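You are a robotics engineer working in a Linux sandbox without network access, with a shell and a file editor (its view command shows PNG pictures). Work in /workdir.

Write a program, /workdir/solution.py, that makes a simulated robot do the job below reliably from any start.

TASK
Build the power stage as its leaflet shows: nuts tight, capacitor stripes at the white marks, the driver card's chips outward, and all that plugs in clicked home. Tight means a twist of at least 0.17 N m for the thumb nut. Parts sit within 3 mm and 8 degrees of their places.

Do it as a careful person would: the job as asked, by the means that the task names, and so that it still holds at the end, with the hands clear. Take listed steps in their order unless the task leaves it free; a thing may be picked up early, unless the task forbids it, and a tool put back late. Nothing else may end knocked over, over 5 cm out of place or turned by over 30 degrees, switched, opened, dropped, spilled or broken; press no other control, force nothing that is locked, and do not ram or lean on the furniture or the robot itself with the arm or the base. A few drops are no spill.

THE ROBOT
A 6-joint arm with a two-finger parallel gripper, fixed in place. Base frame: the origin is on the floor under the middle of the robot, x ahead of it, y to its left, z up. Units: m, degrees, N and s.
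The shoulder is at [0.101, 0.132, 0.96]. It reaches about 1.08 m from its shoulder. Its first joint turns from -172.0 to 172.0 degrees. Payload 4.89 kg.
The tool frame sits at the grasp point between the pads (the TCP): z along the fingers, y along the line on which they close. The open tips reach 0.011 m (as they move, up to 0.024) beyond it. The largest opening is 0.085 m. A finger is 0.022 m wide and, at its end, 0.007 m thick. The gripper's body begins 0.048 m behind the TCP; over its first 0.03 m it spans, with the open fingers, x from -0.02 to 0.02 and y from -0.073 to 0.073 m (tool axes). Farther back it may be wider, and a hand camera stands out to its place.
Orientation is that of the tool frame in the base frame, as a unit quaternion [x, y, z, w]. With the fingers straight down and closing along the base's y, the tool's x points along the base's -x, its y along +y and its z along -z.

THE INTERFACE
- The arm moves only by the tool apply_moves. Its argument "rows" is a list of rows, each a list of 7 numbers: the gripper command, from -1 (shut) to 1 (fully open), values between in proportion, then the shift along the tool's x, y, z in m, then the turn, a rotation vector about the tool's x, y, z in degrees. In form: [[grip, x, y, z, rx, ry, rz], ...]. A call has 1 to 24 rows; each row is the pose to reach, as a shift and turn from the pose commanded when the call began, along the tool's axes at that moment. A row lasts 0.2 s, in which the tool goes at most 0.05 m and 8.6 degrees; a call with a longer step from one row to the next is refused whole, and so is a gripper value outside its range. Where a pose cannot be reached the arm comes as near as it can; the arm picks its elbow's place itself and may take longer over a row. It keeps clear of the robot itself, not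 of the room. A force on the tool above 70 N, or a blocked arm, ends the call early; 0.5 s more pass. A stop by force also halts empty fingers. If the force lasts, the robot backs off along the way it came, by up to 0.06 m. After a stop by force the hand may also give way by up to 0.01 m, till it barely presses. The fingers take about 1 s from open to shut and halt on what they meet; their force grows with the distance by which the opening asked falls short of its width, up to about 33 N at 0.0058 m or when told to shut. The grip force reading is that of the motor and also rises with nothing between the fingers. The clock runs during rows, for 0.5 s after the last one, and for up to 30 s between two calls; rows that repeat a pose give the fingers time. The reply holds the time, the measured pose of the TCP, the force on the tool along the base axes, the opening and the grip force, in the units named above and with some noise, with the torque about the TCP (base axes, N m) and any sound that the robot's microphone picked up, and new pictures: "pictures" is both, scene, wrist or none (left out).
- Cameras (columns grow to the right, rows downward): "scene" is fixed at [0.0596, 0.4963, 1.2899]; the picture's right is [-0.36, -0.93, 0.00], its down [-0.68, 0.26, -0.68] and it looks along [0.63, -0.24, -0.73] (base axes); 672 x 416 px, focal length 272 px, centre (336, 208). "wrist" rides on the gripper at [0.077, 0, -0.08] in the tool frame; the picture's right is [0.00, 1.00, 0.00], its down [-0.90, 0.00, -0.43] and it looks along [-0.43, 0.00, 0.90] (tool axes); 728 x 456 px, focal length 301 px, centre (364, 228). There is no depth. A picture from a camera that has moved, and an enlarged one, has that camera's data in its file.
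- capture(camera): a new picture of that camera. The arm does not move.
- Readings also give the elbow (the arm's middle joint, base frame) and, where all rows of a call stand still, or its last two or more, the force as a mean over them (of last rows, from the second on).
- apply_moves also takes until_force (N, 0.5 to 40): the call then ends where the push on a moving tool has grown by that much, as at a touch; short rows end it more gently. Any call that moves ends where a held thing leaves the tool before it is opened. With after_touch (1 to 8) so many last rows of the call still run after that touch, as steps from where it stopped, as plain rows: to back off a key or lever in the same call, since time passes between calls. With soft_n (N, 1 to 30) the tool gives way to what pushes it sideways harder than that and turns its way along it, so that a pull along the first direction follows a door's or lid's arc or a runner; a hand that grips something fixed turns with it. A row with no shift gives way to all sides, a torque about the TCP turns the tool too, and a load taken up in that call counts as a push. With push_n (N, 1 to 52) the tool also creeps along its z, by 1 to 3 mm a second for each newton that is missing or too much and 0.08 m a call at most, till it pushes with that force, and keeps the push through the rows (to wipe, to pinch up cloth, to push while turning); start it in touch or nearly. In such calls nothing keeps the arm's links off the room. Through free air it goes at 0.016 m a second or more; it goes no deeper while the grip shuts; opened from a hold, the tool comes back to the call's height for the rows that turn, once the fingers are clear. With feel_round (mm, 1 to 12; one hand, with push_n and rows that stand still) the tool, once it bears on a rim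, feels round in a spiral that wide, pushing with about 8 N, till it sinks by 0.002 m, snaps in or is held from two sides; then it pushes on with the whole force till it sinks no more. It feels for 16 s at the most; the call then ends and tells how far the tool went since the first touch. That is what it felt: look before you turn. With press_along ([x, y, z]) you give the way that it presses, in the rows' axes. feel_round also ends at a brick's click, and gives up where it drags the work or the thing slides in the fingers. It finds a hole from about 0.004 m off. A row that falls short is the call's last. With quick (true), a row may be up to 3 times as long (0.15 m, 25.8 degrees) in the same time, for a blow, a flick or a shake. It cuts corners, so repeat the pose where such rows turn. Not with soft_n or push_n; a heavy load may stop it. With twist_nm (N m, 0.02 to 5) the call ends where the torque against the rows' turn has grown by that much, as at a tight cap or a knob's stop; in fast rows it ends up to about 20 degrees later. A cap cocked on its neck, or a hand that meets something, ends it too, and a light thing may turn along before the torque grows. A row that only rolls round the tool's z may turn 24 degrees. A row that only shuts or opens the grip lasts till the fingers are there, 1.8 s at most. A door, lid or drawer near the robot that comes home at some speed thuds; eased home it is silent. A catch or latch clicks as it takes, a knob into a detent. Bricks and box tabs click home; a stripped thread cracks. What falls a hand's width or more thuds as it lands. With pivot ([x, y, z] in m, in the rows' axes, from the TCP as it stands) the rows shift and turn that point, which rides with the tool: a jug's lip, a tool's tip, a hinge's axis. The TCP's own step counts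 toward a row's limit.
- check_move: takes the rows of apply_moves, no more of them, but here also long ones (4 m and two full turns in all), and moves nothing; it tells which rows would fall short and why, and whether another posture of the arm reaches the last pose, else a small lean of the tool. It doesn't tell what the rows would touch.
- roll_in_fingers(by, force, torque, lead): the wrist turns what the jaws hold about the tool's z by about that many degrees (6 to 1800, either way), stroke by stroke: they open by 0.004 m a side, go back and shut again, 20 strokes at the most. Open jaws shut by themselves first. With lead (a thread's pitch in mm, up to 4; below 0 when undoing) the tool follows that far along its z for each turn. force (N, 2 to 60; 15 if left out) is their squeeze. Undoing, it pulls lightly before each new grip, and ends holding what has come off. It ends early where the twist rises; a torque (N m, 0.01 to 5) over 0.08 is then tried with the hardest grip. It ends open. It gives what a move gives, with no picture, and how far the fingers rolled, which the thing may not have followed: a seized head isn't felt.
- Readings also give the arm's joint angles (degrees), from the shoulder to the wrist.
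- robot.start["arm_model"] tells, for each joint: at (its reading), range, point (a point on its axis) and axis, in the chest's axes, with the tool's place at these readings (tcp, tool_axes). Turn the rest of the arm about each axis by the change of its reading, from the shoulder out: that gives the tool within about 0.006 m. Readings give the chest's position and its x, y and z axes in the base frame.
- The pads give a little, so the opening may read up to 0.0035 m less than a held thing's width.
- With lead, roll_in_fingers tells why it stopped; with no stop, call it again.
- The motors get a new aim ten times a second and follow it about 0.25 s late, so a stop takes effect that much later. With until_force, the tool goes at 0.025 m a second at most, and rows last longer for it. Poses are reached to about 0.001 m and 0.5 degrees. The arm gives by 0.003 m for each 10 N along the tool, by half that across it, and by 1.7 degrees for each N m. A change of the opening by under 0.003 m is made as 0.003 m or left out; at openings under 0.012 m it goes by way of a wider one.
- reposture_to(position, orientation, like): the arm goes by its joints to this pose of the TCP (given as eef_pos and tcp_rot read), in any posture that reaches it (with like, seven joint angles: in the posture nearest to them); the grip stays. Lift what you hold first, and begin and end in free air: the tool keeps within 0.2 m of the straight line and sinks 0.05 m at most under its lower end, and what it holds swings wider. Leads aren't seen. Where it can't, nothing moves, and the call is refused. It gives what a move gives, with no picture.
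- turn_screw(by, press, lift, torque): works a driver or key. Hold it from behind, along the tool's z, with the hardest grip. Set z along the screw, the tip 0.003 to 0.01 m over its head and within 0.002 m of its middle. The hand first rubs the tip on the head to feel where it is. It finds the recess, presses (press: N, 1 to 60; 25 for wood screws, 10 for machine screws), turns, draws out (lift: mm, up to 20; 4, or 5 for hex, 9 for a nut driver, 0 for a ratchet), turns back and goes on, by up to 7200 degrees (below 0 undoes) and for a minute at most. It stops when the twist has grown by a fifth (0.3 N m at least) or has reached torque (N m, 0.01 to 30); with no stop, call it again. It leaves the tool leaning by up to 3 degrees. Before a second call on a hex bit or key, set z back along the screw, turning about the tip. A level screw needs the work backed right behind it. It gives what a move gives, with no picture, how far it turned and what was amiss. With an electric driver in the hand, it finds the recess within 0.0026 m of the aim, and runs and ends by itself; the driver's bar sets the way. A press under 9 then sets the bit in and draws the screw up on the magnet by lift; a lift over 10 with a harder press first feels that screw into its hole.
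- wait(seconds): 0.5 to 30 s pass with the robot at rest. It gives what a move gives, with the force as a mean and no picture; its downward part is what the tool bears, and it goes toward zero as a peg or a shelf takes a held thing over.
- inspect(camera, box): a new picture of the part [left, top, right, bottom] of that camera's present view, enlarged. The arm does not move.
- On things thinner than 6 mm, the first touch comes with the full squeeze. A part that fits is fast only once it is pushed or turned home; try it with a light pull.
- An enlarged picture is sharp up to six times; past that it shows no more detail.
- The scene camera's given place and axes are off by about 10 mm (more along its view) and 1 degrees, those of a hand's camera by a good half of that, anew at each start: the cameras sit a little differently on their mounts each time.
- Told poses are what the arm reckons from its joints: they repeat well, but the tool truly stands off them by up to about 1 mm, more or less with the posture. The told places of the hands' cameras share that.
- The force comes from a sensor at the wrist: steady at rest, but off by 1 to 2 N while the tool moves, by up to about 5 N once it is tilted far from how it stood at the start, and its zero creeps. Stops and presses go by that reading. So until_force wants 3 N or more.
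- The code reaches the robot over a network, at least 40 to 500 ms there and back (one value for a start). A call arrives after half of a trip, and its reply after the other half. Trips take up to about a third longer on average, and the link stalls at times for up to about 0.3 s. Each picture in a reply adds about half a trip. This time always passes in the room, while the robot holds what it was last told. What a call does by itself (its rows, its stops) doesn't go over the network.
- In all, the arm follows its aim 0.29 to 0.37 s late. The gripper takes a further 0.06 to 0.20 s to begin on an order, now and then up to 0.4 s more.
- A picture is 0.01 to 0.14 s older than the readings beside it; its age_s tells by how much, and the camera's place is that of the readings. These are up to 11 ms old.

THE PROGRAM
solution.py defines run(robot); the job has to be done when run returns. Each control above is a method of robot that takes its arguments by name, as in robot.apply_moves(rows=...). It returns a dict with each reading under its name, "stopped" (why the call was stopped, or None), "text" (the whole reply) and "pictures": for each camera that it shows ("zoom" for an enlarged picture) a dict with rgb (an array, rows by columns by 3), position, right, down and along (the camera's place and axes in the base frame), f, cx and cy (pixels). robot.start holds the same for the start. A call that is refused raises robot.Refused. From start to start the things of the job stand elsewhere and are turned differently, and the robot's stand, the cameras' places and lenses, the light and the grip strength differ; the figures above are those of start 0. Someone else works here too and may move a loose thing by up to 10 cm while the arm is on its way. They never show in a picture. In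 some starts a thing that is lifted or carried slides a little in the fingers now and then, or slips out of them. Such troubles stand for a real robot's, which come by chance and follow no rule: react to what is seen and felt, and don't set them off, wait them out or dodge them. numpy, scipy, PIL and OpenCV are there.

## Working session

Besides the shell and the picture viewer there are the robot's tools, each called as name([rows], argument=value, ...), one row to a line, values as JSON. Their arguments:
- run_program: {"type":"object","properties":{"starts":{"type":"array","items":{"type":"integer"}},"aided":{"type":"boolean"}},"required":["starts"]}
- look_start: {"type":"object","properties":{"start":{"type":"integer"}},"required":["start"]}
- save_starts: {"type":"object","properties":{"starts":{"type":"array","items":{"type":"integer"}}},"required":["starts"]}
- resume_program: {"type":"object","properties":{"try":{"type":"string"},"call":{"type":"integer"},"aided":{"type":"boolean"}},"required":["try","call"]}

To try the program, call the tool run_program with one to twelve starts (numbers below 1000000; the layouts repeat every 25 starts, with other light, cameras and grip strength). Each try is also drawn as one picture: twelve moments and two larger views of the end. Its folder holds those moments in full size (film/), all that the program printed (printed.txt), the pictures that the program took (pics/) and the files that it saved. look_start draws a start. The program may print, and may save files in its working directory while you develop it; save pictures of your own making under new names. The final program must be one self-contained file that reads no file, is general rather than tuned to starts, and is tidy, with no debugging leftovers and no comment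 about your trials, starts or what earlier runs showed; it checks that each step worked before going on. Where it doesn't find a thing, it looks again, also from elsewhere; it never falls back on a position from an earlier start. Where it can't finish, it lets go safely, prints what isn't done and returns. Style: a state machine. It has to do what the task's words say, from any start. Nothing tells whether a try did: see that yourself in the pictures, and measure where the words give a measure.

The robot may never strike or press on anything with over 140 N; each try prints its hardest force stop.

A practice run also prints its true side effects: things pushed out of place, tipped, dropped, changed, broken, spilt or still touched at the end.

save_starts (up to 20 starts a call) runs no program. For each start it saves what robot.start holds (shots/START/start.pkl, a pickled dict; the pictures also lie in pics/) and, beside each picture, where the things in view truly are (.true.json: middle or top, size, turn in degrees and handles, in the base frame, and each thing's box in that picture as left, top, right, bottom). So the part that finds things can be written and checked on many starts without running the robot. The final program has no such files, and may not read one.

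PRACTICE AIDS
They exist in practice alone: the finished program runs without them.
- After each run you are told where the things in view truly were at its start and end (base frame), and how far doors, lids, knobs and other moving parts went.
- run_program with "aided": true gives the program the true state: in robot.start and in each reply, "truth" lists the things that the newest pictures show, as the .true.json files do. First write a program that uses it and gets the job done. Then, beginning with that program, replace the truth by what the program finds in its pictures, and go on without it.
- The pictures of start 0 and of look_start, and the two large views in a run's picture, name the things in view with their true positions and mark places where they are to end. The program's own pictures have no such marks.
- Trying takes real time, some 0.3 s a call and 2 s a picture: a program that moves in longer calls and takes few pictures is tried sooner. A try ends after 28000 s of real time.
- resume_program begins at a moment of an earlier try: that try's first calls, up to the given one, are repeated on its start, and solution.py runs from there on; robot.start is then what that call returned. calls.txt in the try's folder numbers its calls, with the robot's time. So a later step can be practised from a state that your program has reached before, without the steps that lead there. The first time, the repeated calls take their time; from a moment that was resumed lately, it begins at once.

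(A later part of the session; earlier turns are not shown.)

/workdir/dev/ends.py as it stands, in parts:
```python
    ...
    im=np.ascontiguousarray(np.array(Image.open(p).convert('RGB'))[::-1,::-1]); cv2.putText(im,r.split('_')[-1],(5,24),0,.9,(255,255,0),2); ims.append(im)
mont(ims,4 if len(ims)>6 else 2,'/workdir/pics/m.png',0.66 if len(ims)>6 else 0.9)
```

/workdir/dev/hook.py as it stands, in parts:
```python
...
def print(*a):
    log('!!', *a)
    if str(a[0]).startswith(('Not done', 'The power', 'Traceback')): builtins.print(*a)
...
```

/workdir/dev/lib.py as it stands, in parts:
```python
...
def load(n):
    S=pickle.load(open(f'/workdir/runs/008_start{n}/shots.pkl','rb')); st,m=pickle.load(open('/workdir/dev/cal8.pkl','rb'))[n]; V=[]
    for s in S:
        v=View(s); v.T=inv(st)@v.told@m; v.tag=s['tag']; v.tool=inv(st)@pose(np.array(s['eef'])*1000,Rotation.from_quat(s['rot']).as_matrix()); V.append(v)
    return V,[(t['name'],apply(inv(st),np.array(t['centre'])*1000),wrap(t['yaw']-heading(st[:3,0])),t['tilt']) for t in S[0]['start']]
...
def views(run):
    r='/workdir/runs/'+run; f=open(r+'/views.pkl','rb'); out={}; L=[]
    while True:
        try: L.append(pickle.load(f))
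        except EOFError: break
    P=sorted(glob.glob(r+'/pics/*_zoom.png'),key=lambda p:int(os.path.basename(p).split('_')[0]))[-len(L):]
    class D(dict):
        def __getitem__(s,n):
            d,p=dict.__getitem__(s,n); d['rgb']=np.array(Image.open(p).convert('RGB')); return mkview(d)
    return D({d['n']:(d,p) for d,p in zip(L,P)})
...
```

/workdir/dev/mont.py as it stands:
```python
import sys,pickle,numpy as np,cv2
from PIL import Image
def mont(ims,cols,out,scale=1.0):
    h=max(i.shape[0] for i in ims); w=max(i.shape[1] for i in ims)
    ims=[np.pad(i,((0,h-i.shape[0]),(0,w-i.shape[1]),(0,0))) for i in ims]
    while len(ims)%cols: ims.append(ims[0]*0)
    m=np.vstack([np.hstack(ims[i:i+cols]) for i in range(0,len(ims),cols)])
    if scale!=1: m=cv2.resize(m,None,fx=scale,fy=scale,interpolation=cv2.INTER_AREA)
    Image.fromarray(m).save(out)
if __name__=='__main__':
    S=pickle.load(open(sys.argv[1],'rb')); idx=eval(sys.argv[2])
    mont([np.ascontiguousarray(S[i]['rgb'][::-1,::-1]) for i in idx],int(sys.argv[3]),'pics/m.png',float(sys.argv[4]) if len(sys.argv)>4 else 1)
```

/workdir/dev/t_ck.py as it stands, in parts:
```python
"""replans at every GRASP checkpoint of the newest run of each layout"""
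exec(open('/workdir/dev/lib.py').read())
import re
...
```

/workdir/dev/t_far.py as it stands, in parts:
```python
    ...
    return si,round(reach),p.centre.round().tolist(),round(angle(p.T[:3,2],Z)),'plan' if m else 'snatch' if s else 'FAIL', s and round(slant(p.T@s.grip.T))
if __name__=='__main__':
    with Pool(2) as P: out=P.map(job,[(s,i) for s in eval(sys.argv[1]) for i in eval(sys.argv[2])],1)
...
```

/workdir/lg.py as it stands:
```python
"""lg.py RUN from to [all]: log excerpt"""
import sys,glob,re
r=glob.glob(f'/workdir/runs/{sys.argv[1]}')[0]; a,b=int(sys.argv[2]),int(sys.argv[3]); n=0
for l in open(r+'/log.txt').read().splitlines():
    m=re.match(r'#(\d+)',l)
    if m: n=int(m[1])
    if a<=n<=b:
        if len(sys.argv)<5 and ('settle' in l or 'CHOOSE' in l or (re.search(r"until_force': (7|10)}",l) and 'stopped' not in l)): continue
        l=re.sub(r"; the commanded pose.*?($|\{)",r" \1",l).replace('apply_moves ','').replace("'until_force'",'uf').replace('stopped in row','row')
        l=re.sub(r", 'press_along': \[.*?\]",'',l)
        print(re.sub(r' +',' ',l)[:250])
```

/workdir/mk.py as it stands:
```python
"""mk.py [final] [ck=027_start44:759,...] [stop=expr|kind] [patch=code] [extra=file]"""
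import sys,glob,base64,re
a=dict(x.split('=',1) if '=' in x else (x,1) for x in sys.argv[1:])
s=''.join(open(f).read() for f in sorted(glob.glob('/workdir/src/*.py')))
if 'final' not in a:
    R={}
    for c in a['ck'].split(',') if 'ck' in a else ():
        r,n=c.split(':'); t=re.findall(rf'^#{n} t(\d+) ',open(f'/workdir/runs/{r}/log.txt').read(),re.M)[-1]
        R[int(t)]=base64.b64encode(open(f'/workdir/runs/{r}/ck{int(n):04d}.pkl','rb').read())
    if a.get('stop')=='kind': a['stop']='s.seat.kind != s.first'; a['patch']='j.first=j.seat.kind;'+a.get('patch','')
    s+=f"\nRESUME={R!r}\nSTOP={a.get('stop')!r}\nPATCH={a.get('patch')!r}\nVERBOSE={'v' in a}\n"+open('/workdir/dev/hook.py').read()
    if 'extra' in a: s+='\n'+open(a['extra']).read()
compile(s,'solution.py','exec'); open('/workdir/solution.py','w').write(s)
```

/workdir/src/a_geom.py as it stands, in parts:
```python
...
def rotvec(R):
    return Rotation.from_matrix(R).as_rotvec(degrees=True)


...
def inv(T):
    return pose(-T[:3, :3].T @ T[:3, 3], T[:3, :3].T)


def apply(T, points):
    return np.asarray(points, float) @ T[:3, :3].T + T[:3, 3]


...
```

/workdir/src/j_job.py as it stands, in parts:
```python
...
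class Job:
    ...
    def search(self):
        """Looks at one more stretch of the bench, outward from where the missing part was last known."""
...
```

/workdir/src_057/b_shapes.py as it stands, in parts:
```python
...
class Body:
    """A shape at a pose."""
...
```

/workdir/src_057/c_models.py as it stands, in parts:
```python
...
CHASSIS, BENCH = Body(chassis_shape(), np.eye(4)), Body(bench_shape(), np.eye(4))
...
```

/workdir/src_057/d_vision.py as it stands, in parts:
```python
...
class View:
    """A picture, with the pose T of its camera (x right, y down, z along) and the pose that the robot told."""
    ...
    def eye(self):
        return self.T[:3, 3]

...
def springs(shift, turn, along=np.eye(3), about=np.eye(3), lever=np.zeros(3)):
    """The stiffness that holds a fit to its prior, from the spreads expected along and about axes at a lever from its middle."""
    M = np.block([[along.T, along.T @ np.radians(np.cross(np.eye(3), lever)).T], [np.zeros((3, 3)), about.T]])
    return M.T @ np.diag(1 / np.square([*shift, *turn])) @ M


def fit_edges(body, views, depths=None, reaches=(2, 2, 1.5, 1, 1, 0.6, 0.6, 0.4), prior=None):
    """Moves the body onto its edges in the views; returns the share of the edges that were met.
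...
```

View /workdir/runs/061_start2090/film.png

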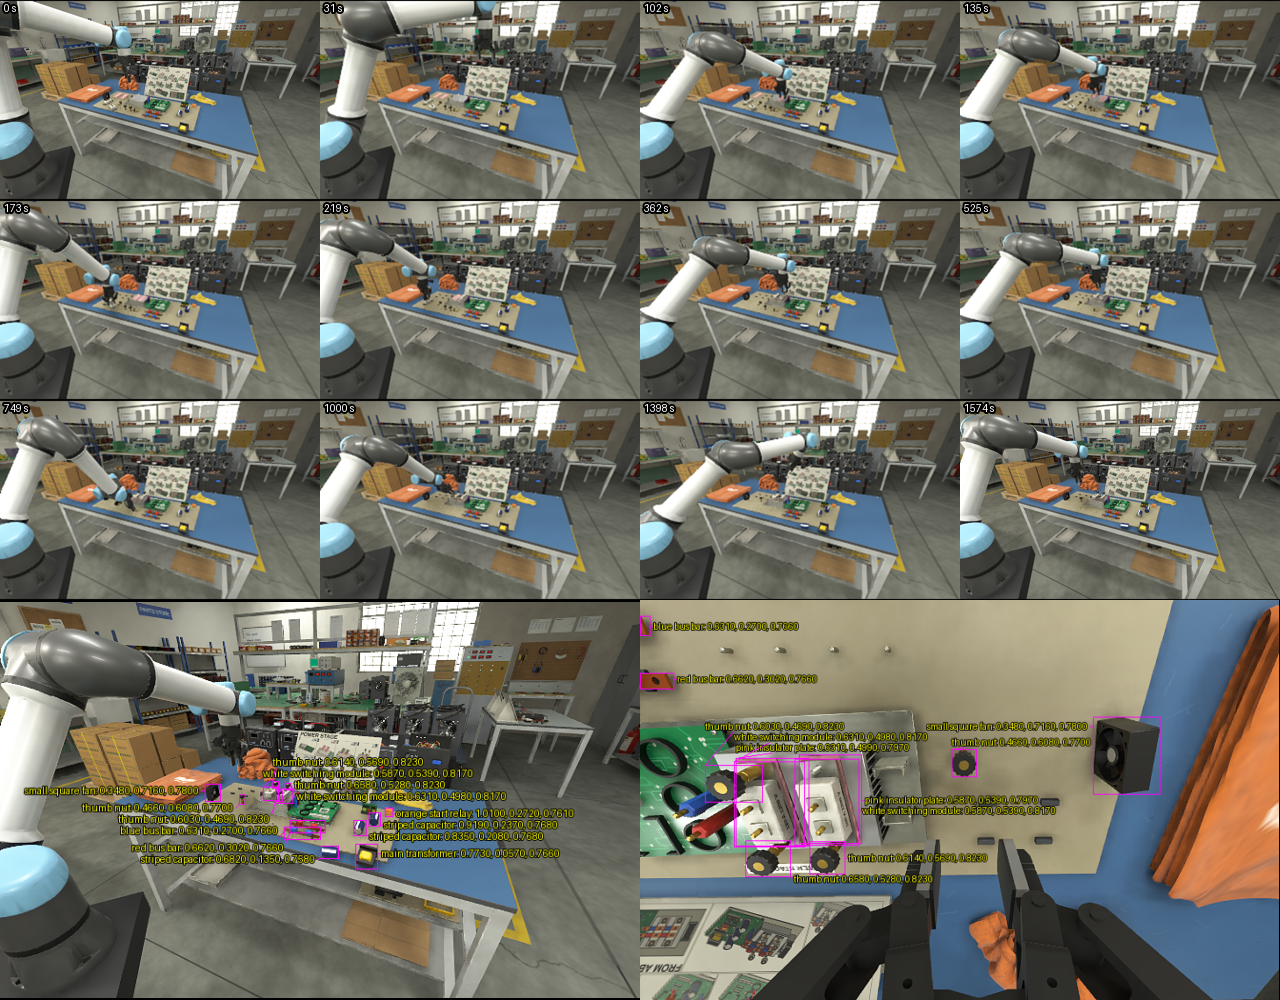

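```bash
cd /workdir && cp -r src src_060 && python3 mk.py && cat runs/061_start2090/calls.txt | sed -n 270,400p | awk '{printf "%s %s %s | ", $1,$2,$4} END{print ""}'
```

```text
270 1097.4 apply_moves | 271 1097.5 inspect | 272 1099.5 apply_moves | 273 1101.3 apply_moves | 274 1103.0 apply_moves | 275 1105.6 apply_moves | 276 1122.9 apply_moves | 277 1123.9 apply_moves | 278 1125.5 apply_moves | 279 1126.8 apply_moves | 280 1128.5 apply_moves | 281 1130.8 apply_moves | 282 1130.8 inspect | 283 1134.3 apply_moves | 284 1134.4 inspect | 285 1136.7 apply_moves | 286 1136.8 inspect | 287 1138.8 apply_moves | 288 1140.5 apply_moves | 289 1142.3 apply_moves | 290 1143.6 apply_moves | 291 1161.0 apply_moves | 292 1161.9 apply_moves | 293 1163.4 apply_moves | 294 1164.7 apply_moves | 295 1166.5 apply_moves | 296 1168.2 apply_moves | 297 1168.3 inspect | 298 1170.6 apply_moves | 299 1170.7 inspect | 300 1172.7 apply_moves | 301 1174.4 apply_moves | 302 1176.2 apply_moves | 303 1177.5 apply_moves | 304 1194.9 apply_moves | 305 1195.8 apply_moves | 306 1197.3 apply_moves | 307 1198.7 apply_moves | 308 1200.4 apply_moves | 309 1203.2 apply_moves | 310 1207.9 apply_moves | 311 1209.5 apply_moves | 312 1211.4 apply_moves | 313 1213.5 apply_moves | 314 1213.6 inspect | 315 1217.2 apply_moves | 316 1217.3 inspect | 317 1221.0 apply_moves | 318 1221.1 inspect | 319 1224.7 apply_moves | 320 1224.8 inspect | 321 1227.9 apply_moves | 322 1228.0 inspect | 323 1231.4 apply_moves | 324 1231.5 inspect | 325 1235.2 apply_moves | 326 1235.3 inspect | 327 1239.1 apply_moves | 328 1239.2 inspect | 329 1242.2 apply_moves | 330 1242.4 inspect | 331 1245.8 apply_moves | 332 1245.9 inspect | 333 1249.1 apply_moves | 334 1249.2 inspect | 335 1251.6 apply_moves | 336 1253.9 apply_moves | 337 1255.0 apply_moves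 | 338 1256.7 apply_moves | 339 1258.7 apply_moves | 340 1262.7 apply_moves | 341 1262.8 inspect | 342 1264.9 apply_moves | 343 1265.0 inspect | 344 1267.0 apply_moves | 345 1268.8 apply_moves | 346 1270.5 apply_moves | 347 1272.1 apply_moves | 348 1289.5 apply_moves | 349 1290.4 apply_moves | 350 1291.8 apply_moves | 351 1293.1 apply_moves | 352 1294.9 apply_moves | 353 1297.0 apply_moves | 354 1297.1 inspect | 355 1299.3 apply_moves | 356 1299.4 inspect | 357 1301.4 apply_moves | 358 1303.1 apply_moves | 359 1304.8 apply_moves | 360 1306.3 apply_moves | 361 1323.6 apply_moves | 362 1324.6 apply_moves | 363 1326.0 apply_moves | 364 1327.4 apply_moves | 365 1329.1 apply_moves | 366 1331.3 apply_moves | 367 1331.4 inspect | 368 1333.5 apply_moves | 369 1333.6 inspect | 370 1335.6 apply_moves | 371 1337.4 apply_moves | 372 1339.1 apply_moves | 373 1340.5 apply_moves | 374 1357.9 apply_moves | 375 1358.8 apply_moves | 376 1360.2 apply_moves | 377 1361.6 apply_moves | 378 1363.3 apply_moves | 379 1366.2 apply_moves | 380 1370.6 apply_moves | 381 1372.1 apply_moves | 382 1374.1 apply_moves | 383 1376.2 apply_moves | 384 1376.3 inspect | 385 1379.9 apply_moves | 386 1380.0 inspect | 387 1383.3 apply_moves | 388 1383.4 inspect | 389 1386.8 apply_moves | 390 1386.9 inspect | 391 1391.1 apply_moves | 392 1391.2 inspect | 393 1394.6 apply_moves | 394 1394.7 inspect | 395 1398.2 apply_moves | 396 1398.3 inspect | 397 1402.0 apply_moves | 398 1402.0 inspect | 399 1406.2 apply_moves | 400 1406.3 inspect | 
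```

run_program(starts=[2090,2116,2012])

```text
start 2090: the program ran to its end; ended at 2284 s after 799 calls; force stops 0; side effects: none; picture: runs/062_start2090/film.png
truly, at the start (base frame, m): pink insulator plate middle [0.507, 0.691, 0.759], turned -45.0 degrees; white switching module middle [0.382, 0.52, 0.769], turned 20.0 degrees; pink insulator plate middle [0.454, 0.744, 0.759], turned -45.0 degrees; white switching module middle [0.355, 0.631, 0.769], turned -51.0 degrees; small square fan middle [0.348, 0.716, 0.78], turned -37.0 degrees; thumb nut middle [0.444, 0.559, 0.76], turned 174.0 degrees; thumb nut middle [0.479, 0.451, 0.77], turned -45.0 degrees; thumb nut middle [0.514, 0.415, 0.77], turned -45.0 degrees; thumb nut middle [0.553, 0.395, 0.76], turned 61.0 degrees; red bus bar middle [0.662, 0.302, 0.766], turned -45.0 degrees; blue bus bar middle [0.631, 0.27, 0.766], turned -45.0 degrees; striped capacitor middle [0.682, 0.135, 0.758], turned -125.0 degrees; striped capacitor middle [0.835, 0.208, 0.768], turned 138.0 degrees; striped capacitor middle [0.919, 0.236, 0.768], turned -40.0 degrees; main transformer middle [0.773, 0.057, 0.766], turned -47.0 degrees; orange start relay middle [1.01, 0.272, 0.761], turned -35.0 degrees
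truly, at the end (base frame, m): pink insulator plate middle [0.638, 0.503, 0.797], turned -45.0 degrees; white switching module middle [0.638, 0.504, 0.817], turned 135.0 degrees; pink insulator plate middle [0.595, 0.547, 0.797], turned -45.0 degrees; white switching module middle [0.596, 0.546, 0.817], turned 135.0 degrees; small square fan middle [0.553, 0.589, 0.786], turned 135.0 degrees; thumb nut middle [0.567, 0.518, 0.823], turned 81.0 degrees; thumb nut middle [0.666, 0.532, 0.823], turned 98.0 degrees; thumb nut middle [0.624, 0.575, 0.823], turned 103.0 degrees; thumb nut middle [0.609, 0.476, 0.823], turned 109.0 degrees; red bus bar middle [0.646, 0.512, 0.835], turned 135.0 degrees; blue bus bar middle [0.629, 0.495, 0.835], turned 135.0 degrees; striped capacitor middle [0.686, 0.387, 0.793], turned -46.0 degrees; striped capacitor middle [0.72, 0.421, 0.793], turned -46.0 degrees; striped capacitor middle [0.754, 0.455, 0.793], turned -45.0 degrees; main transformer middle [0.803, 0.403, 0.796], turned 135.0 degrees; orange start relay middle [0.763, 0.364, 0.783], turned -45.0 degrees
The power stage is built.

start 2116: the program ran to its end; ended at 1877 s after 564 calls; force stops 0; side effects: none; picture: runs/062_start2116/film.png
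truly, at the start (base frame, m): pink insulator plate middle [0.542, 0.655, 0.759], turned -45.0 degrees; white switching module middle [0.462, 0.549, 0.769], turned -31.0 degrees; pink insulator plate middle [0.489, 0.709, 0.759], turned -45.0 degrees; white switching module middle [0.368, 0.55, 0.769], turned -58.0 degrees; small square fan middle [0.31, 0.597, 0.78], turned 158.0 degrees; thumb nut middle [0.435, 0.462, 0.76], turned -28.0 degrees; thumb nut middle [0.548, 0.442, 0.76], turned 33.0 degrees; thumb nut middle [0.549, 0.38, 0.77], turned -45.0 degrees; thumb nut middle [0.54, 0.325, 0.757], turned -93.0 degrees; red bus bar middle [0.645, 0.297, 0.76], turned -48.0 degrees; blue bus bar middle [0.666, 0.235, 0.766], turned -45.0 degrees; striped capacitor middle [0.786, 0.189, 0.768], turned 72.0 degrees; striped capacitor middle [0.934, 0.153, 0.768], turned -162.0 degrees; striped capacitor middle [0.865, 0.008, 0.767], turned 42.0 degrees; main transformer middle [0.861, 0.217, 0.778], turned -33.0 degrees; orange start relay middle [0.874, 0.069, 0.761], turned -112.0 degrees
truly, at the end (base frame, m): pink insulator plate middle [0.673, 0.469, 0.797], turned -45.0 degrees; white switching module middle [0.673, 0.468, 0.817], turned 135.0 degrees; pink insulator plate middle [0.631, 0.511, 0.797], turned -45.0 degrees; white switching module middle [0.63, 0.511, 0.817], turned -45.0 degrees; small square fan middle [0.589, 0.553, 0.786], turned 135.0 degrees; thumb nut middle [0.659, 0.539, 0.823], turned -138.0 degrees; thumb nut middle [0.645, 0.44, 0.823], turned -87.0 degrees; thumb nut middle [0.701, 0.496, 0.823], turned -69.0 degrees; thumb nut middle [0.602, 0.482, 0.823], turned 99.0 degrees; red bus bar middle [0.682, 0.476, 0.835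], turned -45.0 degrees; blue bus bar middle [0.665, 0.459, 0.835], turned 135.0 degrees; striped capacitor middle [0.722, 0.351, 0.793], turned -45.0 degrees; striped capacitor middle [0.79, 0.419, 0.793], turned -47.0 degrees; striped capacitor middle [0.756, 0.385, 0.793], turned -46.0 degrees; main transformer middle [0.839, 0.367, 0.796], turned -45.0 degrees; orange start relay middle [0.799, 0.328, 0.783], turned 135.0 degrees
The power stage is built.

start 2012: the program ran to its end; ended at 2144 s after 790 calls; force stops 0; side effects: none; picture: runs/062_start2012/film.png
truly, at the start (base frame, m): pink insulator plate middle [0.401, 0.726, 0.759], turned -45.0 degrees; white switching module middle [0.273, 0.612, 0.769], turned -46.0 degrees; pink insulator plate middle [0.348, 0.779, 0.759], turned -45.0 degrees; white switching module middle [0.192, 0.704, 0.769], turned 35.0 degrees; small square fan middle [0.261, 0.868, 0.752], turned -112.0 degrees; thumb nut middle [0.284, 0.528, 0.76], turned 134.0 degrees; thumb nut middle [0.421, 0.485, 0.76], turned -106.0 degrees; thumb nut middle [0.452, 0.429, 0.76], turned 107.0 degrees; thumb nut middle [0.432, 0.388, 0.76], turned 115.0 degrees; red bus bar middle [0.556, 0.337, 0.766], turned -45.0 degrees; blue bus bar middle [0.525, 0.305, 0.766], turned -45.0 degrees; striped capacitor middle [0.621, 0.241, 0.768], turned -112.0 degrees; striped capacitor middle [0.664, 0.164, 0.768], turned 131.0 degrees; striped capacitor middle [0.807, 0.109, 0.762], turned 174.0 degrees; main transformer middle [0.73, 0.337, 0.772], turned -149.0 degrees; orange start relay middle [0.597, 0.154, 0.754], turned -126.0 degrees
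truly, at the end (base frame, m): pink insulator plate middle [0.532, 0.539, 0.797], turned -45.0 degrees; white switching module middle [0.532, 0.539, 0.817], turned 135.0 degrees; pink insulator plate middle [0.49, 0.581, 0.797], turned -45.0 degrees; white switching module middle [0.49, 0.581, 0.817], turned -45.0 degrees; small square fan middle [0.447, 0.623, 0.786], turned -45.0 degrees; thumb nut middle [0.56, 0.567, 0.823], turned -38.0 degrees; thumb nut middle [0.461, 0.553, 0.823], turned 116.0 degrees; thumb nut middle [0.503, 0.51, 0.823], turned 123.0 degrees; thumb nut middle [0.518, 0.609, 0.823], turned -173.0 degrees; red bus bar middle [0.54, 0.547, 0.835], turned -45.0 degrees; blue bus bar middle [0.523, 0.53, 0.835], turned -45.0 degrees; striped capacitor middle [0.614, 0.456, 0.793], turned -46.0 degrees; striped capacitor middle [0.581, 0.422, 0.793], turned -46.0 degrees; striped capacitor middle [0.648, 0.49, 0.793], turned -45.0 degrees; main transformer middle [0.697, 0.438, 0.796], turned 135.0 degrees; orange start relay middle [0.658, 0.399, 0.783], turned 135.0 degrees
The power stage is built.
```

```bash
cd /workdir && cat > dev/rp.py <<'E'
"""helpers for runs without logs: pictures with call numbers"""
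import json
exec(open('/workdir/dev/lib.py').read())
def shots(run):
    r='/workdir/runs/'+run
    calls=[l.split() for l in open(r+'/calls.txt')]
    ins=[(int(c[0]),float(c[1])) for c in calls if c[3]=='inspect']
    P=sorted(glob.glob(r+'/pics/*_zoom.png'),key=lambda p:int(os.path.basename(p).split('_')[0]))
    assert len(P)==len(ins),(len(P),len(ins))
    return {n:(t,p) for (n,t),p in zip(ins,P)}
def view(p):
    d=json.load(open(p[:-3]+'json')); d['rgb']=np.array(Image.open(p).convert('RGB')); v=View(d); v.T=v.told; v.hand=[]; return v
def sheet(run,a,b,cols=6,scale=.38,out='/workdir/pics/m.png'):
    ims=[]
    for n,(t,p) in shots(run).items():
        if a<=n<=b:
            im=np.ascontiguousarray(np.array(Image.open(p).convert('RGB'))[::-1,::-1]); cv2.putText(im,str(n),(5,44),0,1.6,(255,0,0),3); ims.append(im)
    mont(ims,cols,out,scale)
if __name__=='__main__': sheet(sys.argv[1],int(sys.argv[2]),int(sys.argv[3]),*[eval(x) for x in sys.argv[4:]])
E
cat runs/061_start2090/pics/$(ls runs/061_start2090/pics | grep zoom.json | head -1); echo; grep -n roll runs/061_start2090/calls.txt | awk '{printf "%s ",$1}'; python3 dev/rp.py 061_start2090 195 300 5 0.42
```

```text
{"position": [0.5573, 0.3342, 1.1802], "right": [-0.5633, 0.8263, -0.0001], "down": [0.7047, 0.4805, 0.5221], "along": [0.4314, 0.2941, -0.8529], "f": 511.5, "cx": 364.0, "cy": 360.7, "age_s": 0.105}
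134:134 136:136 138:138 140:140 169:169 171:171 173:173 175:175 202:202 204:204 206:206 208:208 
```

View /workdir/pics/m.png

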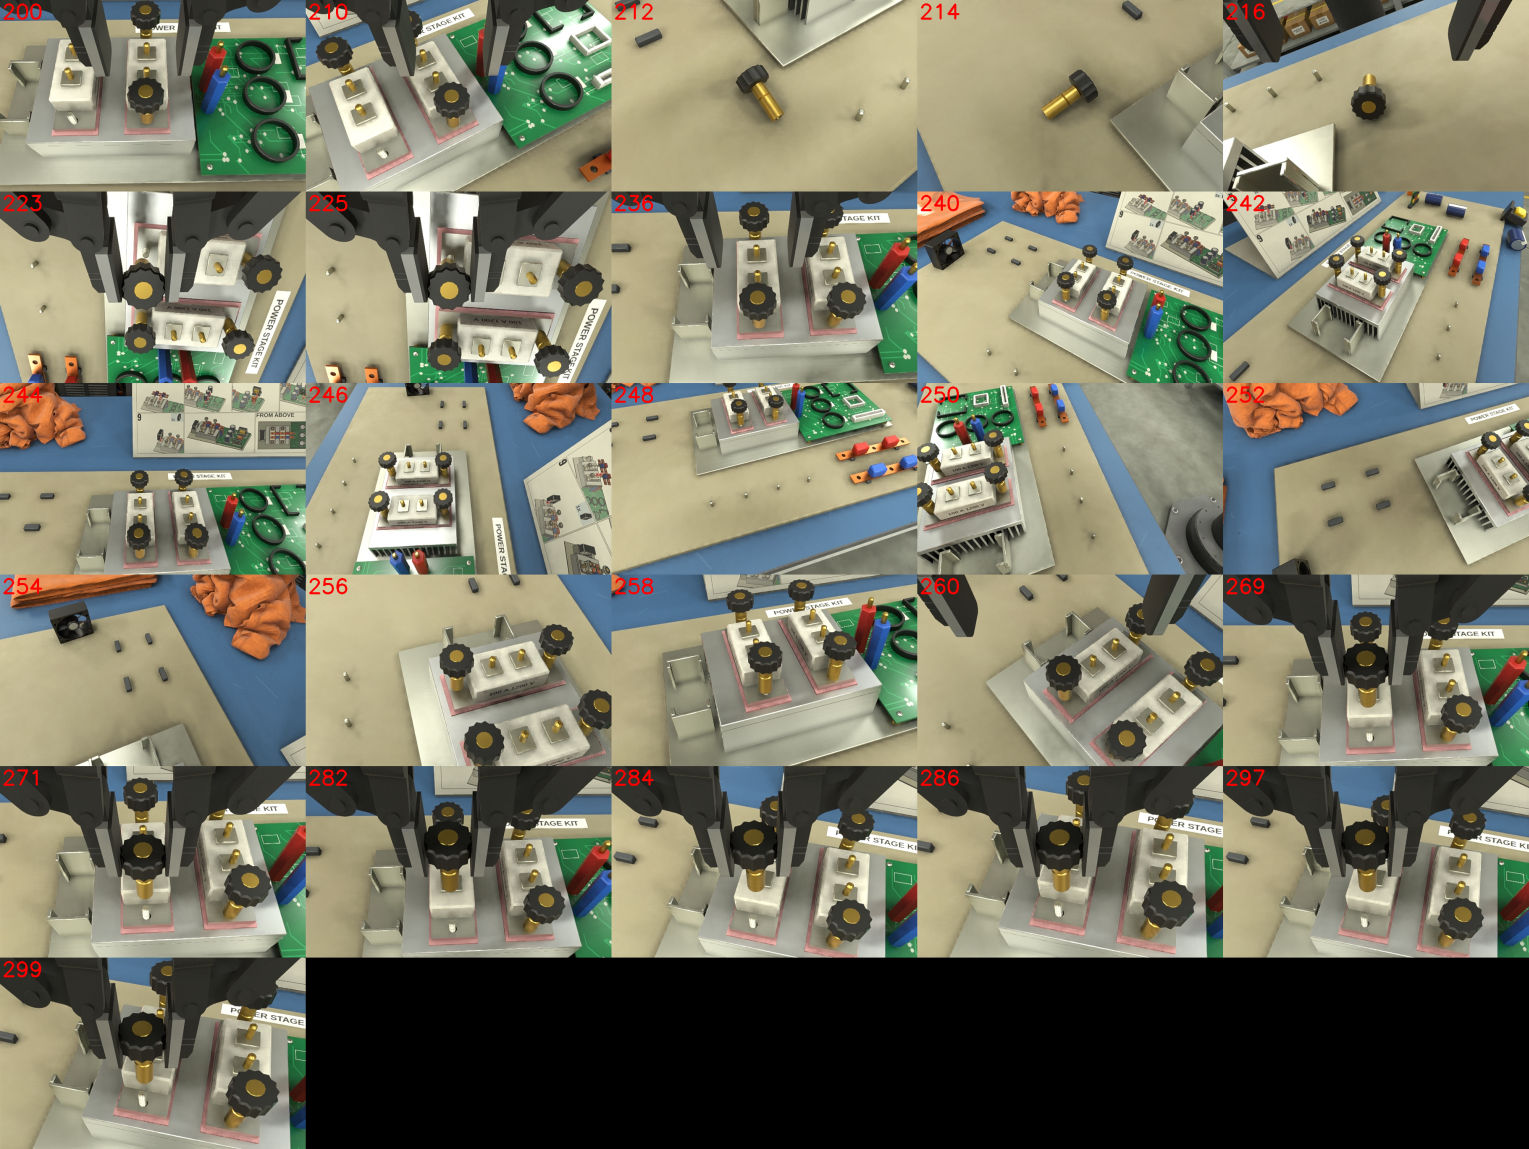

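```bash
cd /workdir && sed -n 216,240p runs/061_start2090/calls.txt | awk '{printf "%s %s %s | ", $1,$2,$4} END{print ""}'; cat > /tmp/a.py <<'E'
exec(open('/workdir/dev/rp.py').read().split("if __name__")[0])
import re
S=shots('061_start2090')
st=np.array(eval(re.search(r'station (\[\[.*?\]\])',open('/workdir/runs/062_start2090/log.txt').read())[1]))
m=ck('/workdir/runs/062_start2090/ck0016.pkl' if glob.glob('/workdir/runs/062_start2090/ck0016.pkl') else sorted(glob.glob('/workdir/runs/062_start2090/ck*'))[3]).arm.mount
for n in (200,210,223,225,236,240,242,256,258,269,282,297):
    v=view(S[n][1]); v.T=inv(st)@v.told@m
    b=Body(CHASSIS.shape,np.eye(4)); e=fit_edges(b,[v],reaches=(12,10,8,6,6,4,3,2,2,1,1,.7,.5),prior=(np.eye(4),springs((9,9,.3),(.02,.02,3))))
    print(n,round(e,2),b.T[:3,3],rotvec(b.T[:3,:3]),apply(b.T,np.array([-105,-40,50.]))-(-105,-40,50))
E
python3 /tmp/a.py; grep -n "SEATS" -A16 src/c_models.py | tail -24; python3 lg.py 062_start2090 200 260 | head -70
```

```text
216 977.6 inspect | 217 979.9 apply_moves | 218 982.2 apply_moves | 219 983.4 apply_moves | 220 985.4 apply_moves | 221 987.3 apply_moves | 222 991.9 apply_moves | 223 992.0 inspect | 224 995.9 apply_moves | 225 996.0 inspect | 226 999.5 apply_moves | 227 1001.3 apply_moves | 228 1003.0 apply_moves | 229 1004.4 apply_moves | 230 1020.2 apply_moves | 231 1021.1 apply_moves | 232 1022.6 apply_moves | 233 1024.1 apply_moves | 234 1026.1 apply_moves | 235 1029.9 apply_moves | 236 1030.0 inspect | 237 1031.8 apply_moves | 238 1034.4 apply_moves | 239 1036.8 apply_moves | 240 1036.9 inspect | 
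200 0.66 [0.233 0.508 0.409] [ 0.001 -0.001  0.038] [0.258 0.438 0.407]
210 0.59 [0.322 0.337 0.312] [ 0.001 -0.007  0.065] [0.361 0.217 0.298]
223 0.51 [-0.456  0.639 -0.11 ] [ 0.001 -0.001  0.147] [-0.354  0.368 -0.112]
225 0.44 [-0.725  0.801 -0.144] [ 0.001 -0.001  0.17 ] [-0.607  0.489 -0.146]
236 0.58 [-1.131 -6.665  0.35 ] [-0.     0.002  2.11 ] [  0.415 -10.503   0.354]
240 0.62 [-1.334 -7.555  0.137] [-0.001  0.001  2.045] [  0.161 -11.276   0.14 ]
242 0.38 [-1.419 -6.63   0.008] [0.001 0.001 2.12 ] [  0.133 -10.488   0.009]
256 0.29 [ 6.402 -6.32  -0.019] [-0.001  0.     2.001] [ 7.863 -9.961 -0.018]
258 0.63 [-1.475 -7.259  0.361] [ 0.002 -0.001  2.062] [  0.031 -11.013   0.358]
269 0.56 [-1.318 -6.631  0.316] [0.    0.002 2.111] [  0.228 -10.472   0.319]
282 0.58 [-1.289 -7.074  0.11 ] [-0.001  0.001  2.062] [  0.219 -10.825   0.112]
297 0.45 [-1.242 -6.655  0.329] [0.    0.002 2.127] [  0.317 -10.526   0.332]
173:SEATS = [*(Seat("plate", (x, 0, SINK_TOP), 19, 0.5, False) for x in (-45, -105)),
174-         *(Seat("module", (x, 0, SINK_TOP + 2), 18, 0, False) for x in (-45, -105)),
175-         *(Seat("nut", (x, y, SINK_TOP + 7), 13, 5, False) for x, y in STUDS),
176-         Seat("red bar", (-45, 12, 75.2), 12), Seat("blue bar", (-45, -12, 75.2), 12),
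177-         *(Seat("capacitor", (x, y, PCB_TOP), 8) for x, y in RINGS),
178-         Seat("relay", (143, -10, PCB_TOP), 8.3), Seat("transformer", (143, 46, PCB_TOP), 7),
179-         Seat("card", (143, -58, PCB_TOP), 10.3), Seat("fan", (-165, 0, BASE_TOP), 32, 0, False)]
#200 t412 LIFT nut
#201 t414 ALIGN nut
 sight #204 moved [-0.71 0.72 -0.04] r[-0.18 0.01 0. ] e0.83
 offset [0.26 0.15 0.14]
 sight #206 moved [-0.26 -0.01 -0.02] r[-0.11 -0.01 -0. ] e0.85
 offset [0.29 0.33 0.21]
#209 t429 INSERT nut
 #210 {uf: 6} p[-44.09 39.48 111.3 ] F[ 0.14 -0.14 0.1 ] w24.5 row 9: F was asked 
 let go at [-44.48 40.43 58.54] r[ 0.08 0.02 -150.13]
#212 t435 TIGHTEN nut
 seen nut #214 ok d[0.22 0.11 0.54] r0.1 e0.91 c2.39 a1.09
 #216 roll_in_fingers {'by': 720, 'force': 25, 'torque': 0.24, 'lead': 0.7} p[-44.02 39.13 111.2 ] F[ 0.14 -0. -0.2 ] w36.0 {'fingers rolled': 720.0, 'strokes': 6}
 #218 roll_in_fingers {'by': 720, 'force': 25, 'torque': 0.24, 'lead': 0.7} p[-43.95 39.76 110.8 ] F[-0.14 -0.14 0.1 ] w36.0 {'fingers rolled': 720.0, 'strokes': 6}
 #220 roll_in_fingers {'by': 720, 'force': 25, 'torque': 0.24, 'lead': 0.7} p[-44.02 39.98 111.7 ] F[ 0.14 -0.28 0. ] w36.0 {'fingers rolled': 720.0, 'strokes': 6}
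 #222 roll_in_fingers {'by': 720, 'force': 25, 'torque': 0.24, 'lead': 0.7} p[-43.88 40.26 112. ] F[ 0.14 -0.28 0. ] w36.0 the twist at the wrist rose to the torque asked for {'fingers rolled': 8.0, 'strokes': 2}
#223 t627 CHECK nut
 seen nut #224 ok d[0.22 0.27 0.21] r0.1 e0.90 c2.25 a1.13
#224 t627 SEARCH nut
 transformer [ 367. -221. 16.] 109; card [310. 61. 27.] 3; capacitor [ 247. -230. 8.] 89; capacitor [307. -70. 17.] 91; capacitor [344. 10. 19.] 89; red bar [ 115. -125. 17.] 2; blue bar [ 115. -170. 17.] 1; fan [-403. -55. 29.] 1; relay [382. 98. 12
#228 t633 SEARCH nut
 transformer [ 367. -221. 16.] 109; card [310. 61. 27.] 3; capacitor [ 247. -230. 8.] 89; capacitor [307. -70. 17.] 91; capacitor [344. 10. 19.] 89; red bar [ 115. -125. 17.] 2; blue bar [ 115. -170. 17.] 1; fan [-403. -55. 29.] 1; relay [382. 98. 12
#232 t640 SEARCH nut
 transformer [ 367. -221. 16.] 109; card [310. 61. 27.] 3; capacitor [ 247. -230. 8.] 89; capacitor [307. -70. 17.] 91; capacitor [344. 10. 19.] 89; red bar [ 115. -125. 17.] 2; blue bar [ 115. -170. 17.] 1; fan [-403. -55. 29.] 1; relay [382. 98. 12
#236 t646 SEARCH nut
 transformer [ 367. -221. 16.] 109; card [310. 61. 27.] 3; capacitor [ 247. -230. 8.] 89; capacitor [307. -70. 17.] 91; capacitor [344. 10. 19.] 89; red bar [ 115. -125. 16.] 2; blue bar [ 115. -170. 16.] 1; fan [-403. -55. 29.] 1; relay [382. 98. 12
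#240 t653 LOCATE nut
 nut [ -70.15 -150.02 21.3 ] tilt 0.2 e0.99 c2.57 -> w24.3 o38 0>0 cost 0 goal [-105. 40. 53.]
#244 t665 GRASP nut
 seen nut #247 ok d[-0.19 -0.27 0. ] r0.0 e0.99 c2.72 a1.11
 w25.0 held [-0. -0. 0.] r[0. 0. 0.] at [ -70.34 -150.29 21.3 ]
#251 t682 LIFT nut
#252 t684 ALIGN nut
 sight #255 moved [-0.65 0.56 -0.04] r[-0.04 0.02 -0. ] e0.67
 offset [0.26 0.41 0.1 ]
 sight #257 moved [-0.15 0.64 -0.01] r[-0.16 -0.01 -0. ] e0.71
 offset [0.15 0.4 0.16]
#260 t702 INSERT nut
 #261 {uf: 6} p[-104.48 40.12 110.1 ] F[ 0.07 -0.21 0.4 ] w24.8 row 9: F was asked 
 let go at [-105.2 40.46 58.33] r[ -0.67 0.11 149.99]
```

```bash
cd /workdir && cat > dev/x_probe.py <<'E'
import numpy as np
from scipy.spatial.transform import Rotation
def show(tag,r):
    print(tag,{k:v for k,v in r.items() if k in('t','eef_pos','tcp_rot','contact_force','wrist_torque','grip_width','stopped')})
def run(robot):
    show('start',robot.start)
    R=Rotation.from_quat(robot.start['tcp_rot']).as_matrix()
    r=robot.apply_moves(rows=[[-1,0,0,0,0,0,0]]*2,push_n=9,feel_round=3,press_along=(-R[2]).tolist())
    show('work_in',r)
E
cp dev/x_probe.py solution.py
```

```text
(no output)
```

resume_program(try="061_start2090", call=229)

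```text
start 2090: the program ran to its end; ended at 1020 s after 1 calls; force stops 0; side effects: ps nut0 is still touched; picture: runs/063_start2090/film.png
truly, at the start (base frame, m): pink insulator plate middle [0.507, 0.691, 0.759], turned -45.0 degrees; white switching module middle [0.382, 0.52, 0.769], turned 20.0 degrees; pink insulator plate middle [0.454, 0.744, 0.759], turned -45.0 degrees; white switching module middle [0.355, 0.631, 0.769], turned -51.0 degrees; small square fan middle [0.348, 0.716, 0.78], turned -37.0 degrees; thumb nut middle [0.444, 0.559, 0.76], turned 174.0 degrees; thumb nut middle [0.479, 0.451, 0.77], turned -45.0 degrees; thumb nut middle [0.514, 0.415, 0.77], turned -45.0 degrees; thumb nut middle [0.553, 0.395, 0.76], turned 61.0 degrees; red bus bar middle [0.662, 0.302, 0.766], turned -45.0 degrees; blue bus bar middle [0.631, 0.27, 0.766], turned -45.0 degrees; striped capacitor middle [0.682, 0.135, 0.758], turned -125.0 degrees; striped capacitor middle [0.835, 0.208, 0.768], turned 138.0 degrees; striped capacitor middle [0.919, 0.236, 0.768], turned -40.0 degrees; main transformer middle [0.773, 0.057, 0.766], turned -47.0 degrees; orange start relay middle [1.01, 0.272, 0.761], turned -35.0 degrees
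truly, at the end (base frame, m): pink insulator plate middle [0.631, 0.499, 0.797], turned -43.0 degrees; white switching module middle [0.631, 0.498, 0.817], turned 137.0 degrees; pink insulator plate middle [0.587, 0.539, 0.797], turned -43.0 degrees; white switching module middle [0.587, 0.539, 0.817], turned 137.0 degrees; small square fan middle [0.348, 0.716, 0.78], turned -37.0 degrees; thumb nut middle [0.559, 0.51, 0.828], turned 146.0 degrees; thumb nut middle [0.614, 0.569, 0.823], turned 100.0 degrees; thumb nut middle [0.658, 0.528, 0.823], turned -65.0 degrees; thumb nut middle [0.603, 0.469, 0.823], turned -39.0 degrees; red bus bar middle [0.662, 0.302, 0.766], turned -45.0 degrees; blue bus bar middle [0.631, 0.27, 0.766], turned -45.0 degrees; striped capacitor middle [0.682, 0.135, 0.758], turned -125.0 degrees; striped capacitor middle [0.835, 0.208, 0.768], turned 138.0 degrees; striped capacitor middle [0.919, 0.237, 0.768], turned -40.0 degrees; main transformer middle [0.773, 0.057, 0.766], turned -47.0 degrees; orange start relay middle [1.01, 0.272, 0.761], turned -35.0 degrees
start {'stopped': "stopped in row 4: the force on the tool changed by as much as was asked; the commanded pose now lies on the row's line, as far along as the tool got", 't': 1004.4, 'eef_pos': [0.553, 0.5302, 0.8638], 'tcp_rot': [0.813, -0.296, 0.471, 0.171], 'contact_force': [1.5, 0.3, 1.1], 'wrist_torque': [-0.03, -0.05, -0.1], 'grip_width': 0.0248}
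work_in {'stopped': None, 't': 1020.2, 'eef_pos': [0.5444, 0.5231, 0.8546], 'tcp_rot': [0.798, -0.319, 0.479, 0.177], 'contact_force': [7.4, 6.2, 12.9], 'wrist_torque': [0.01, -0.26, 0.01], 'grip_width': 0.0245}
```

```bash
cd /workdir && grep -n roll runs/061_start2116/calls.txt | awk -F: '{printf "%s ",$1}'; python3 dev/rp.py 061_start2116 160 245 5 0.42
```

```text
134 136 138 140 169 171 173 175 202 204 206 208 
```

View /workdir/pics/m.png

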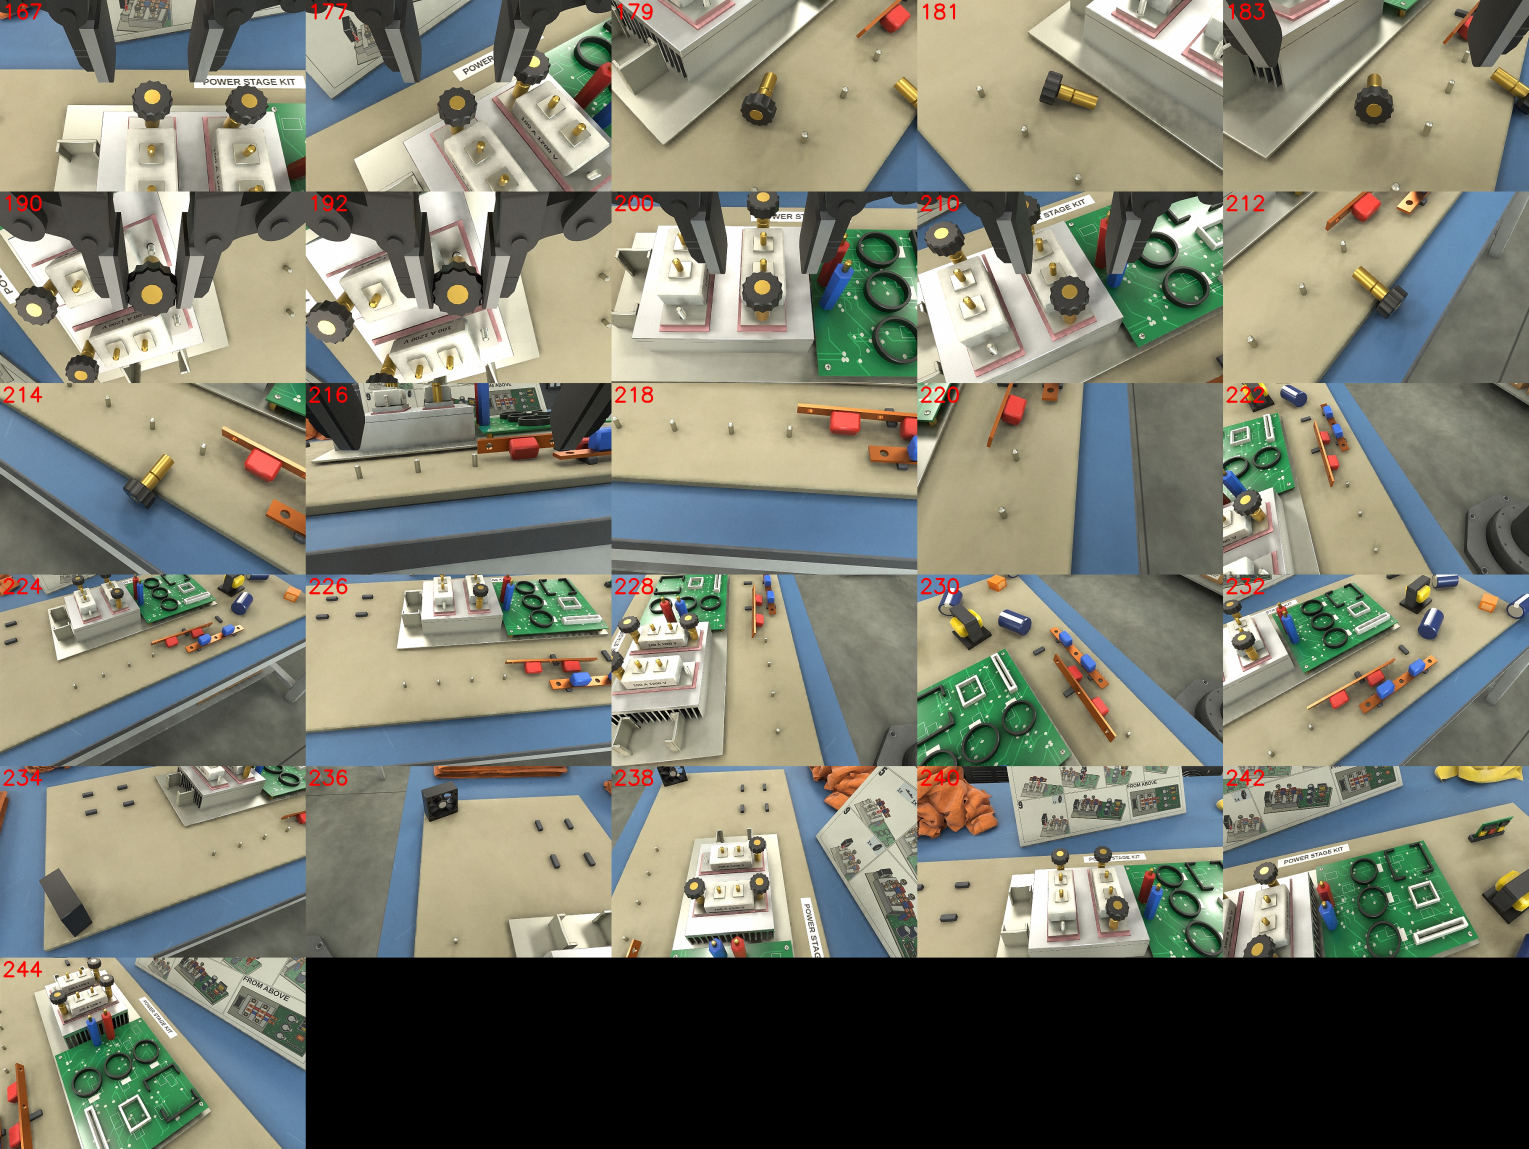

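```bash
cd /workdir && python3 rep.py 062; python3 lg.py 062_start2116 100 260 | grep -v "roll_in\|offset\|sight" | cut -c1-200| head -70; sed -n 211,218p runs/061_start2116/calls.txt; sed -n 1,60p src/c_models.py | grep -n "TABLE\|BOARD\|def ground" ; grep -n "def ground_level" -A8 src/*.py
```

```text
062_start2012 #789 t2141 FINISH fan | work_in #674relay
  #789 fan: The power stage is built.
062_start2090 #798 t2280 FINISH fan | work_in #694relay
  #798 fan: The power stage is built.
062_start2116 #563 t1874 FINISH fan | work_in #482relay
  #563 fan: The power stage is built.
#106 t242 INSERT module
 #107 {uf: 6} p[-105.72 3.22 78.25] F[-0. -0.99 1.8 ] w32.8 row 17: F was asked 
 let go at [-105.1 0.36 48.82] r[-0.18 0.31 0.18]
#109 t250 CHECK module
 seen module #110 ok d[-0.26 0.34 0.51] r0.2 e0.79 c2.54 a1.50
#110 t250 LOCATE nut
 nut [ -70.03 -149.76 21.09] tilt 0.2 e1.00 c2.66 -> w24.3 o38 0>0 cost 0 goal [-45. 40. 53.]
#114 t260 GRASP nut
 seen nut #116 ok d[0.3 0.22 0. ] r0.0 e0.98 c2.68 a1.16
 w24.0 held [0. 0. 0.] r[0. 0. 0.] at [ -69.73 -149.54 21.1 ]
#120 t273 LIFT nut
#121 t275 ALIGN nut
#128 t287 INSERT nut
 #129 {uf: 6} p[-45.16 40.93 111.15] F[-0.5 -0.21 0.2 ] w24.5 row 8: F was asked 
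 let go at [-44.4 40.69 58.38] r[ 0.28 -0.15 29.86]
#131 t293 TIGHTEN nut
 seen nut #133 ok d[0.52 0.19 0.35] r0.0 e0.97 c2.26 a1.12
#142 t486 CHECK nut
 seen nut #143 ok d[0.61 0.14 0.23] r0.1 e1.00 c1.94 a1.16
#143 t486 LOCATE nut
 nut [-209.52 -173.09 10.53] tilt 77.1 e0.99 c2.84 -> w24.3 o38 27>50 cost 56 goal [-105. 40. 53.]
#147 t495 GRASP nut
 seen nut #149 ok d[0.15 0.17 0.01] r0.0 e1.00 c2.55 a1.14
 w24.0 held [-0. -0. 0.] r[0. 0. 0.] at [-209.37 -172.93 10.54]
#153 t508 LIFT nut
#154 t510 ALIGN nut
#162 t526 INSERT nut
 #163 {uf: 6} p[-96.44 29.73 103.75] F[-2.05 -1.2 0.8 ] w23.9 row 9: F was asked 
 let go at [-104.68 39.85 57.95] r[ -0. 0.41 -59.81]
#165 t532 TIGHTEN nut
 seen nut #167 ok d[0.1 0.23 0.92] r0.1 e0.97 c2.43 a1.12
#176 t721 CHECK nut
 seen nut #177 ok d[0.59 0.18 0.19] r0.1 e0.98 c2.35 a1.15
#177 t721 LOCATE nut
 nut [-115.22 -107.32 10.31] tilt 77.2 e0.96 c2.82 -> w24.3 o32 17>60 cost 68 goal [-45. -40. 53.]
#181 t728 GRASP nut
 seen nut #183 ok d[0.31 0.1 0.02] r0.0 e1.00 c2.76 a1.13
 w24.0 held [-0. 0. 0.] r[0. 0. 0.] at [-114.91 -107.23 10.33]
#187 t743 LIFT nut
#188 t745 ALIGN nut
#195 t758 INSERT nut
 #196 {uf: 6} p[-32.79 -47.47 101.55] F[-3.04 -1.2 0.8 ] w23.9 row 9: F was asked 
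 let go at [-44.87 -40.46 57.5 ] r[ 0.14 -0.11 -30.22]
#198 t764 TIGHTEN nut
 seen nut #200 ok d[0.29 0.14 0.49] r0.1 e0.98 c2.63 a1.13
#209 t959 CHECK nut
 seen nut #210 ok d[0.55 0.17 0.24] r0.1 e0.93 c2.21 a1.20
#210 t959 LOCATE nut
 nut [ -38.75 -196.6 6.47] tilt 102.3 e0.94 c2.53 -> w24.3 o38 42>60 cost 97 goal [-105. -40. 53.]
#214 t966 GRASP nut
 seen nut #216 ok d[0.27 0.44 0.05] r0.0 e1.00 c2.00 a1.12
 w24.0 held [ 0. -0. -0.] r[0. 0. 0.] at [ -38.47 -196.15 6.52]
#220 t979 LIFT nut
#221 t981 ALIGN nut
#227 t993 INSERT nut
 #228 {uf: 6} p[-124.29 -43.15 103.45] F[ 0.49 -1.49 1.4 ] w24.5 row 9: F was asked 
 let go at [-105.22 -40.23 57.17] r[ -0.18 0.02 179.79]
#230 t999 TIGHTEN nut
 seen nut #232 ok d[0.31 0.07 0.28] r0.2 e0.96 c2.57 a1.13
#241 t1192 CHECK nut
 seen nut #242 ok d[0.42 0.29 0.22] r0.1 e0.96 c2.58 a1.20
#242 t1192 LOCATE red bar
 red bar [ 56.56 -141.03 10.8 ] tilt 110.6 e0.96 c2.73 -> w24 o38 21>0 cost 50 goal [-292.74 -113.51 7. ]
#246 t1199 GRASP red bar
 seen red bar #248 ok d[-0.05 -0.16 -0.07] r0.1 e0.98 c2.78 a1.53
 w24.0 held [-0. -0. 0.] r[0. 0. 0.] at [ 56.51 -141.19 10.74]
#252 t1214 LIFT red bar
#253 t1216 SET_DOWN red bar
 #256 {uf: 6} p[-299.67 -147.72 34.45] F[ 0.64 -0.07 -0.3 ] w23.9 
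 #257 {uf: 4} p[-299.67 -147.44 30.05] F[ 0.78 -0.21 0.7 ] w23.9 row 6: F was asked 
211 985.6 s apply_moves
212 985.8 s inspect
213 989.4 s apply_moves
214 989.6 s inspect
215 993.6 s apply_moves
216 993.8 s inspect
217 996.1 s apply_moves
218 996.4 s inspect
8:BOARD_HEIGHT = 750.0
9:TABLE_TOP, TABLE_EDGE, BASE_TOP, SINK_TOP, PCB_TOP, STUD_TOP = -10.0, -250.0, 6.0, 46.0, 18.0, 66.0
43:    solids = [box(430, (-200, 130), (TABLE_TOP, 0), "board"), box(750, (TABLE_EDGE, 450), (-40, TABLE_TOP), "table"),
src/e_find.py:85:def ground_level(points, wider=0.0):
src/e_find.py-86-    """The height of the table, the board or the chassis under the points, with each step taken so much wider."""
src/e_find.py-87-    x, y = points[..., 0], points[..., 1]
src/e_find.py-88-    level = np.where((np.abs(x) < 430 + wider) & (np.abs(y + 35) < 165 + wider), 0, TABLE_TOP)
src/e_find.py-89-    level = np.where((np.abs(x) < 190 + wider) & (np.abs(y) < 82 + wider), np.where(x > 2 - wider, PCB_TOP, BASE_TOP), level)
src/e_find.py-90-    return np.where((np.abs(x + 75) < 70 + wider) & (np.abs(y) < 56 + wider), SINK_TOP, level)
src/e_find.py-91-
src/e_find.py-92-
src/e_find.py-93-class Skyline:
```

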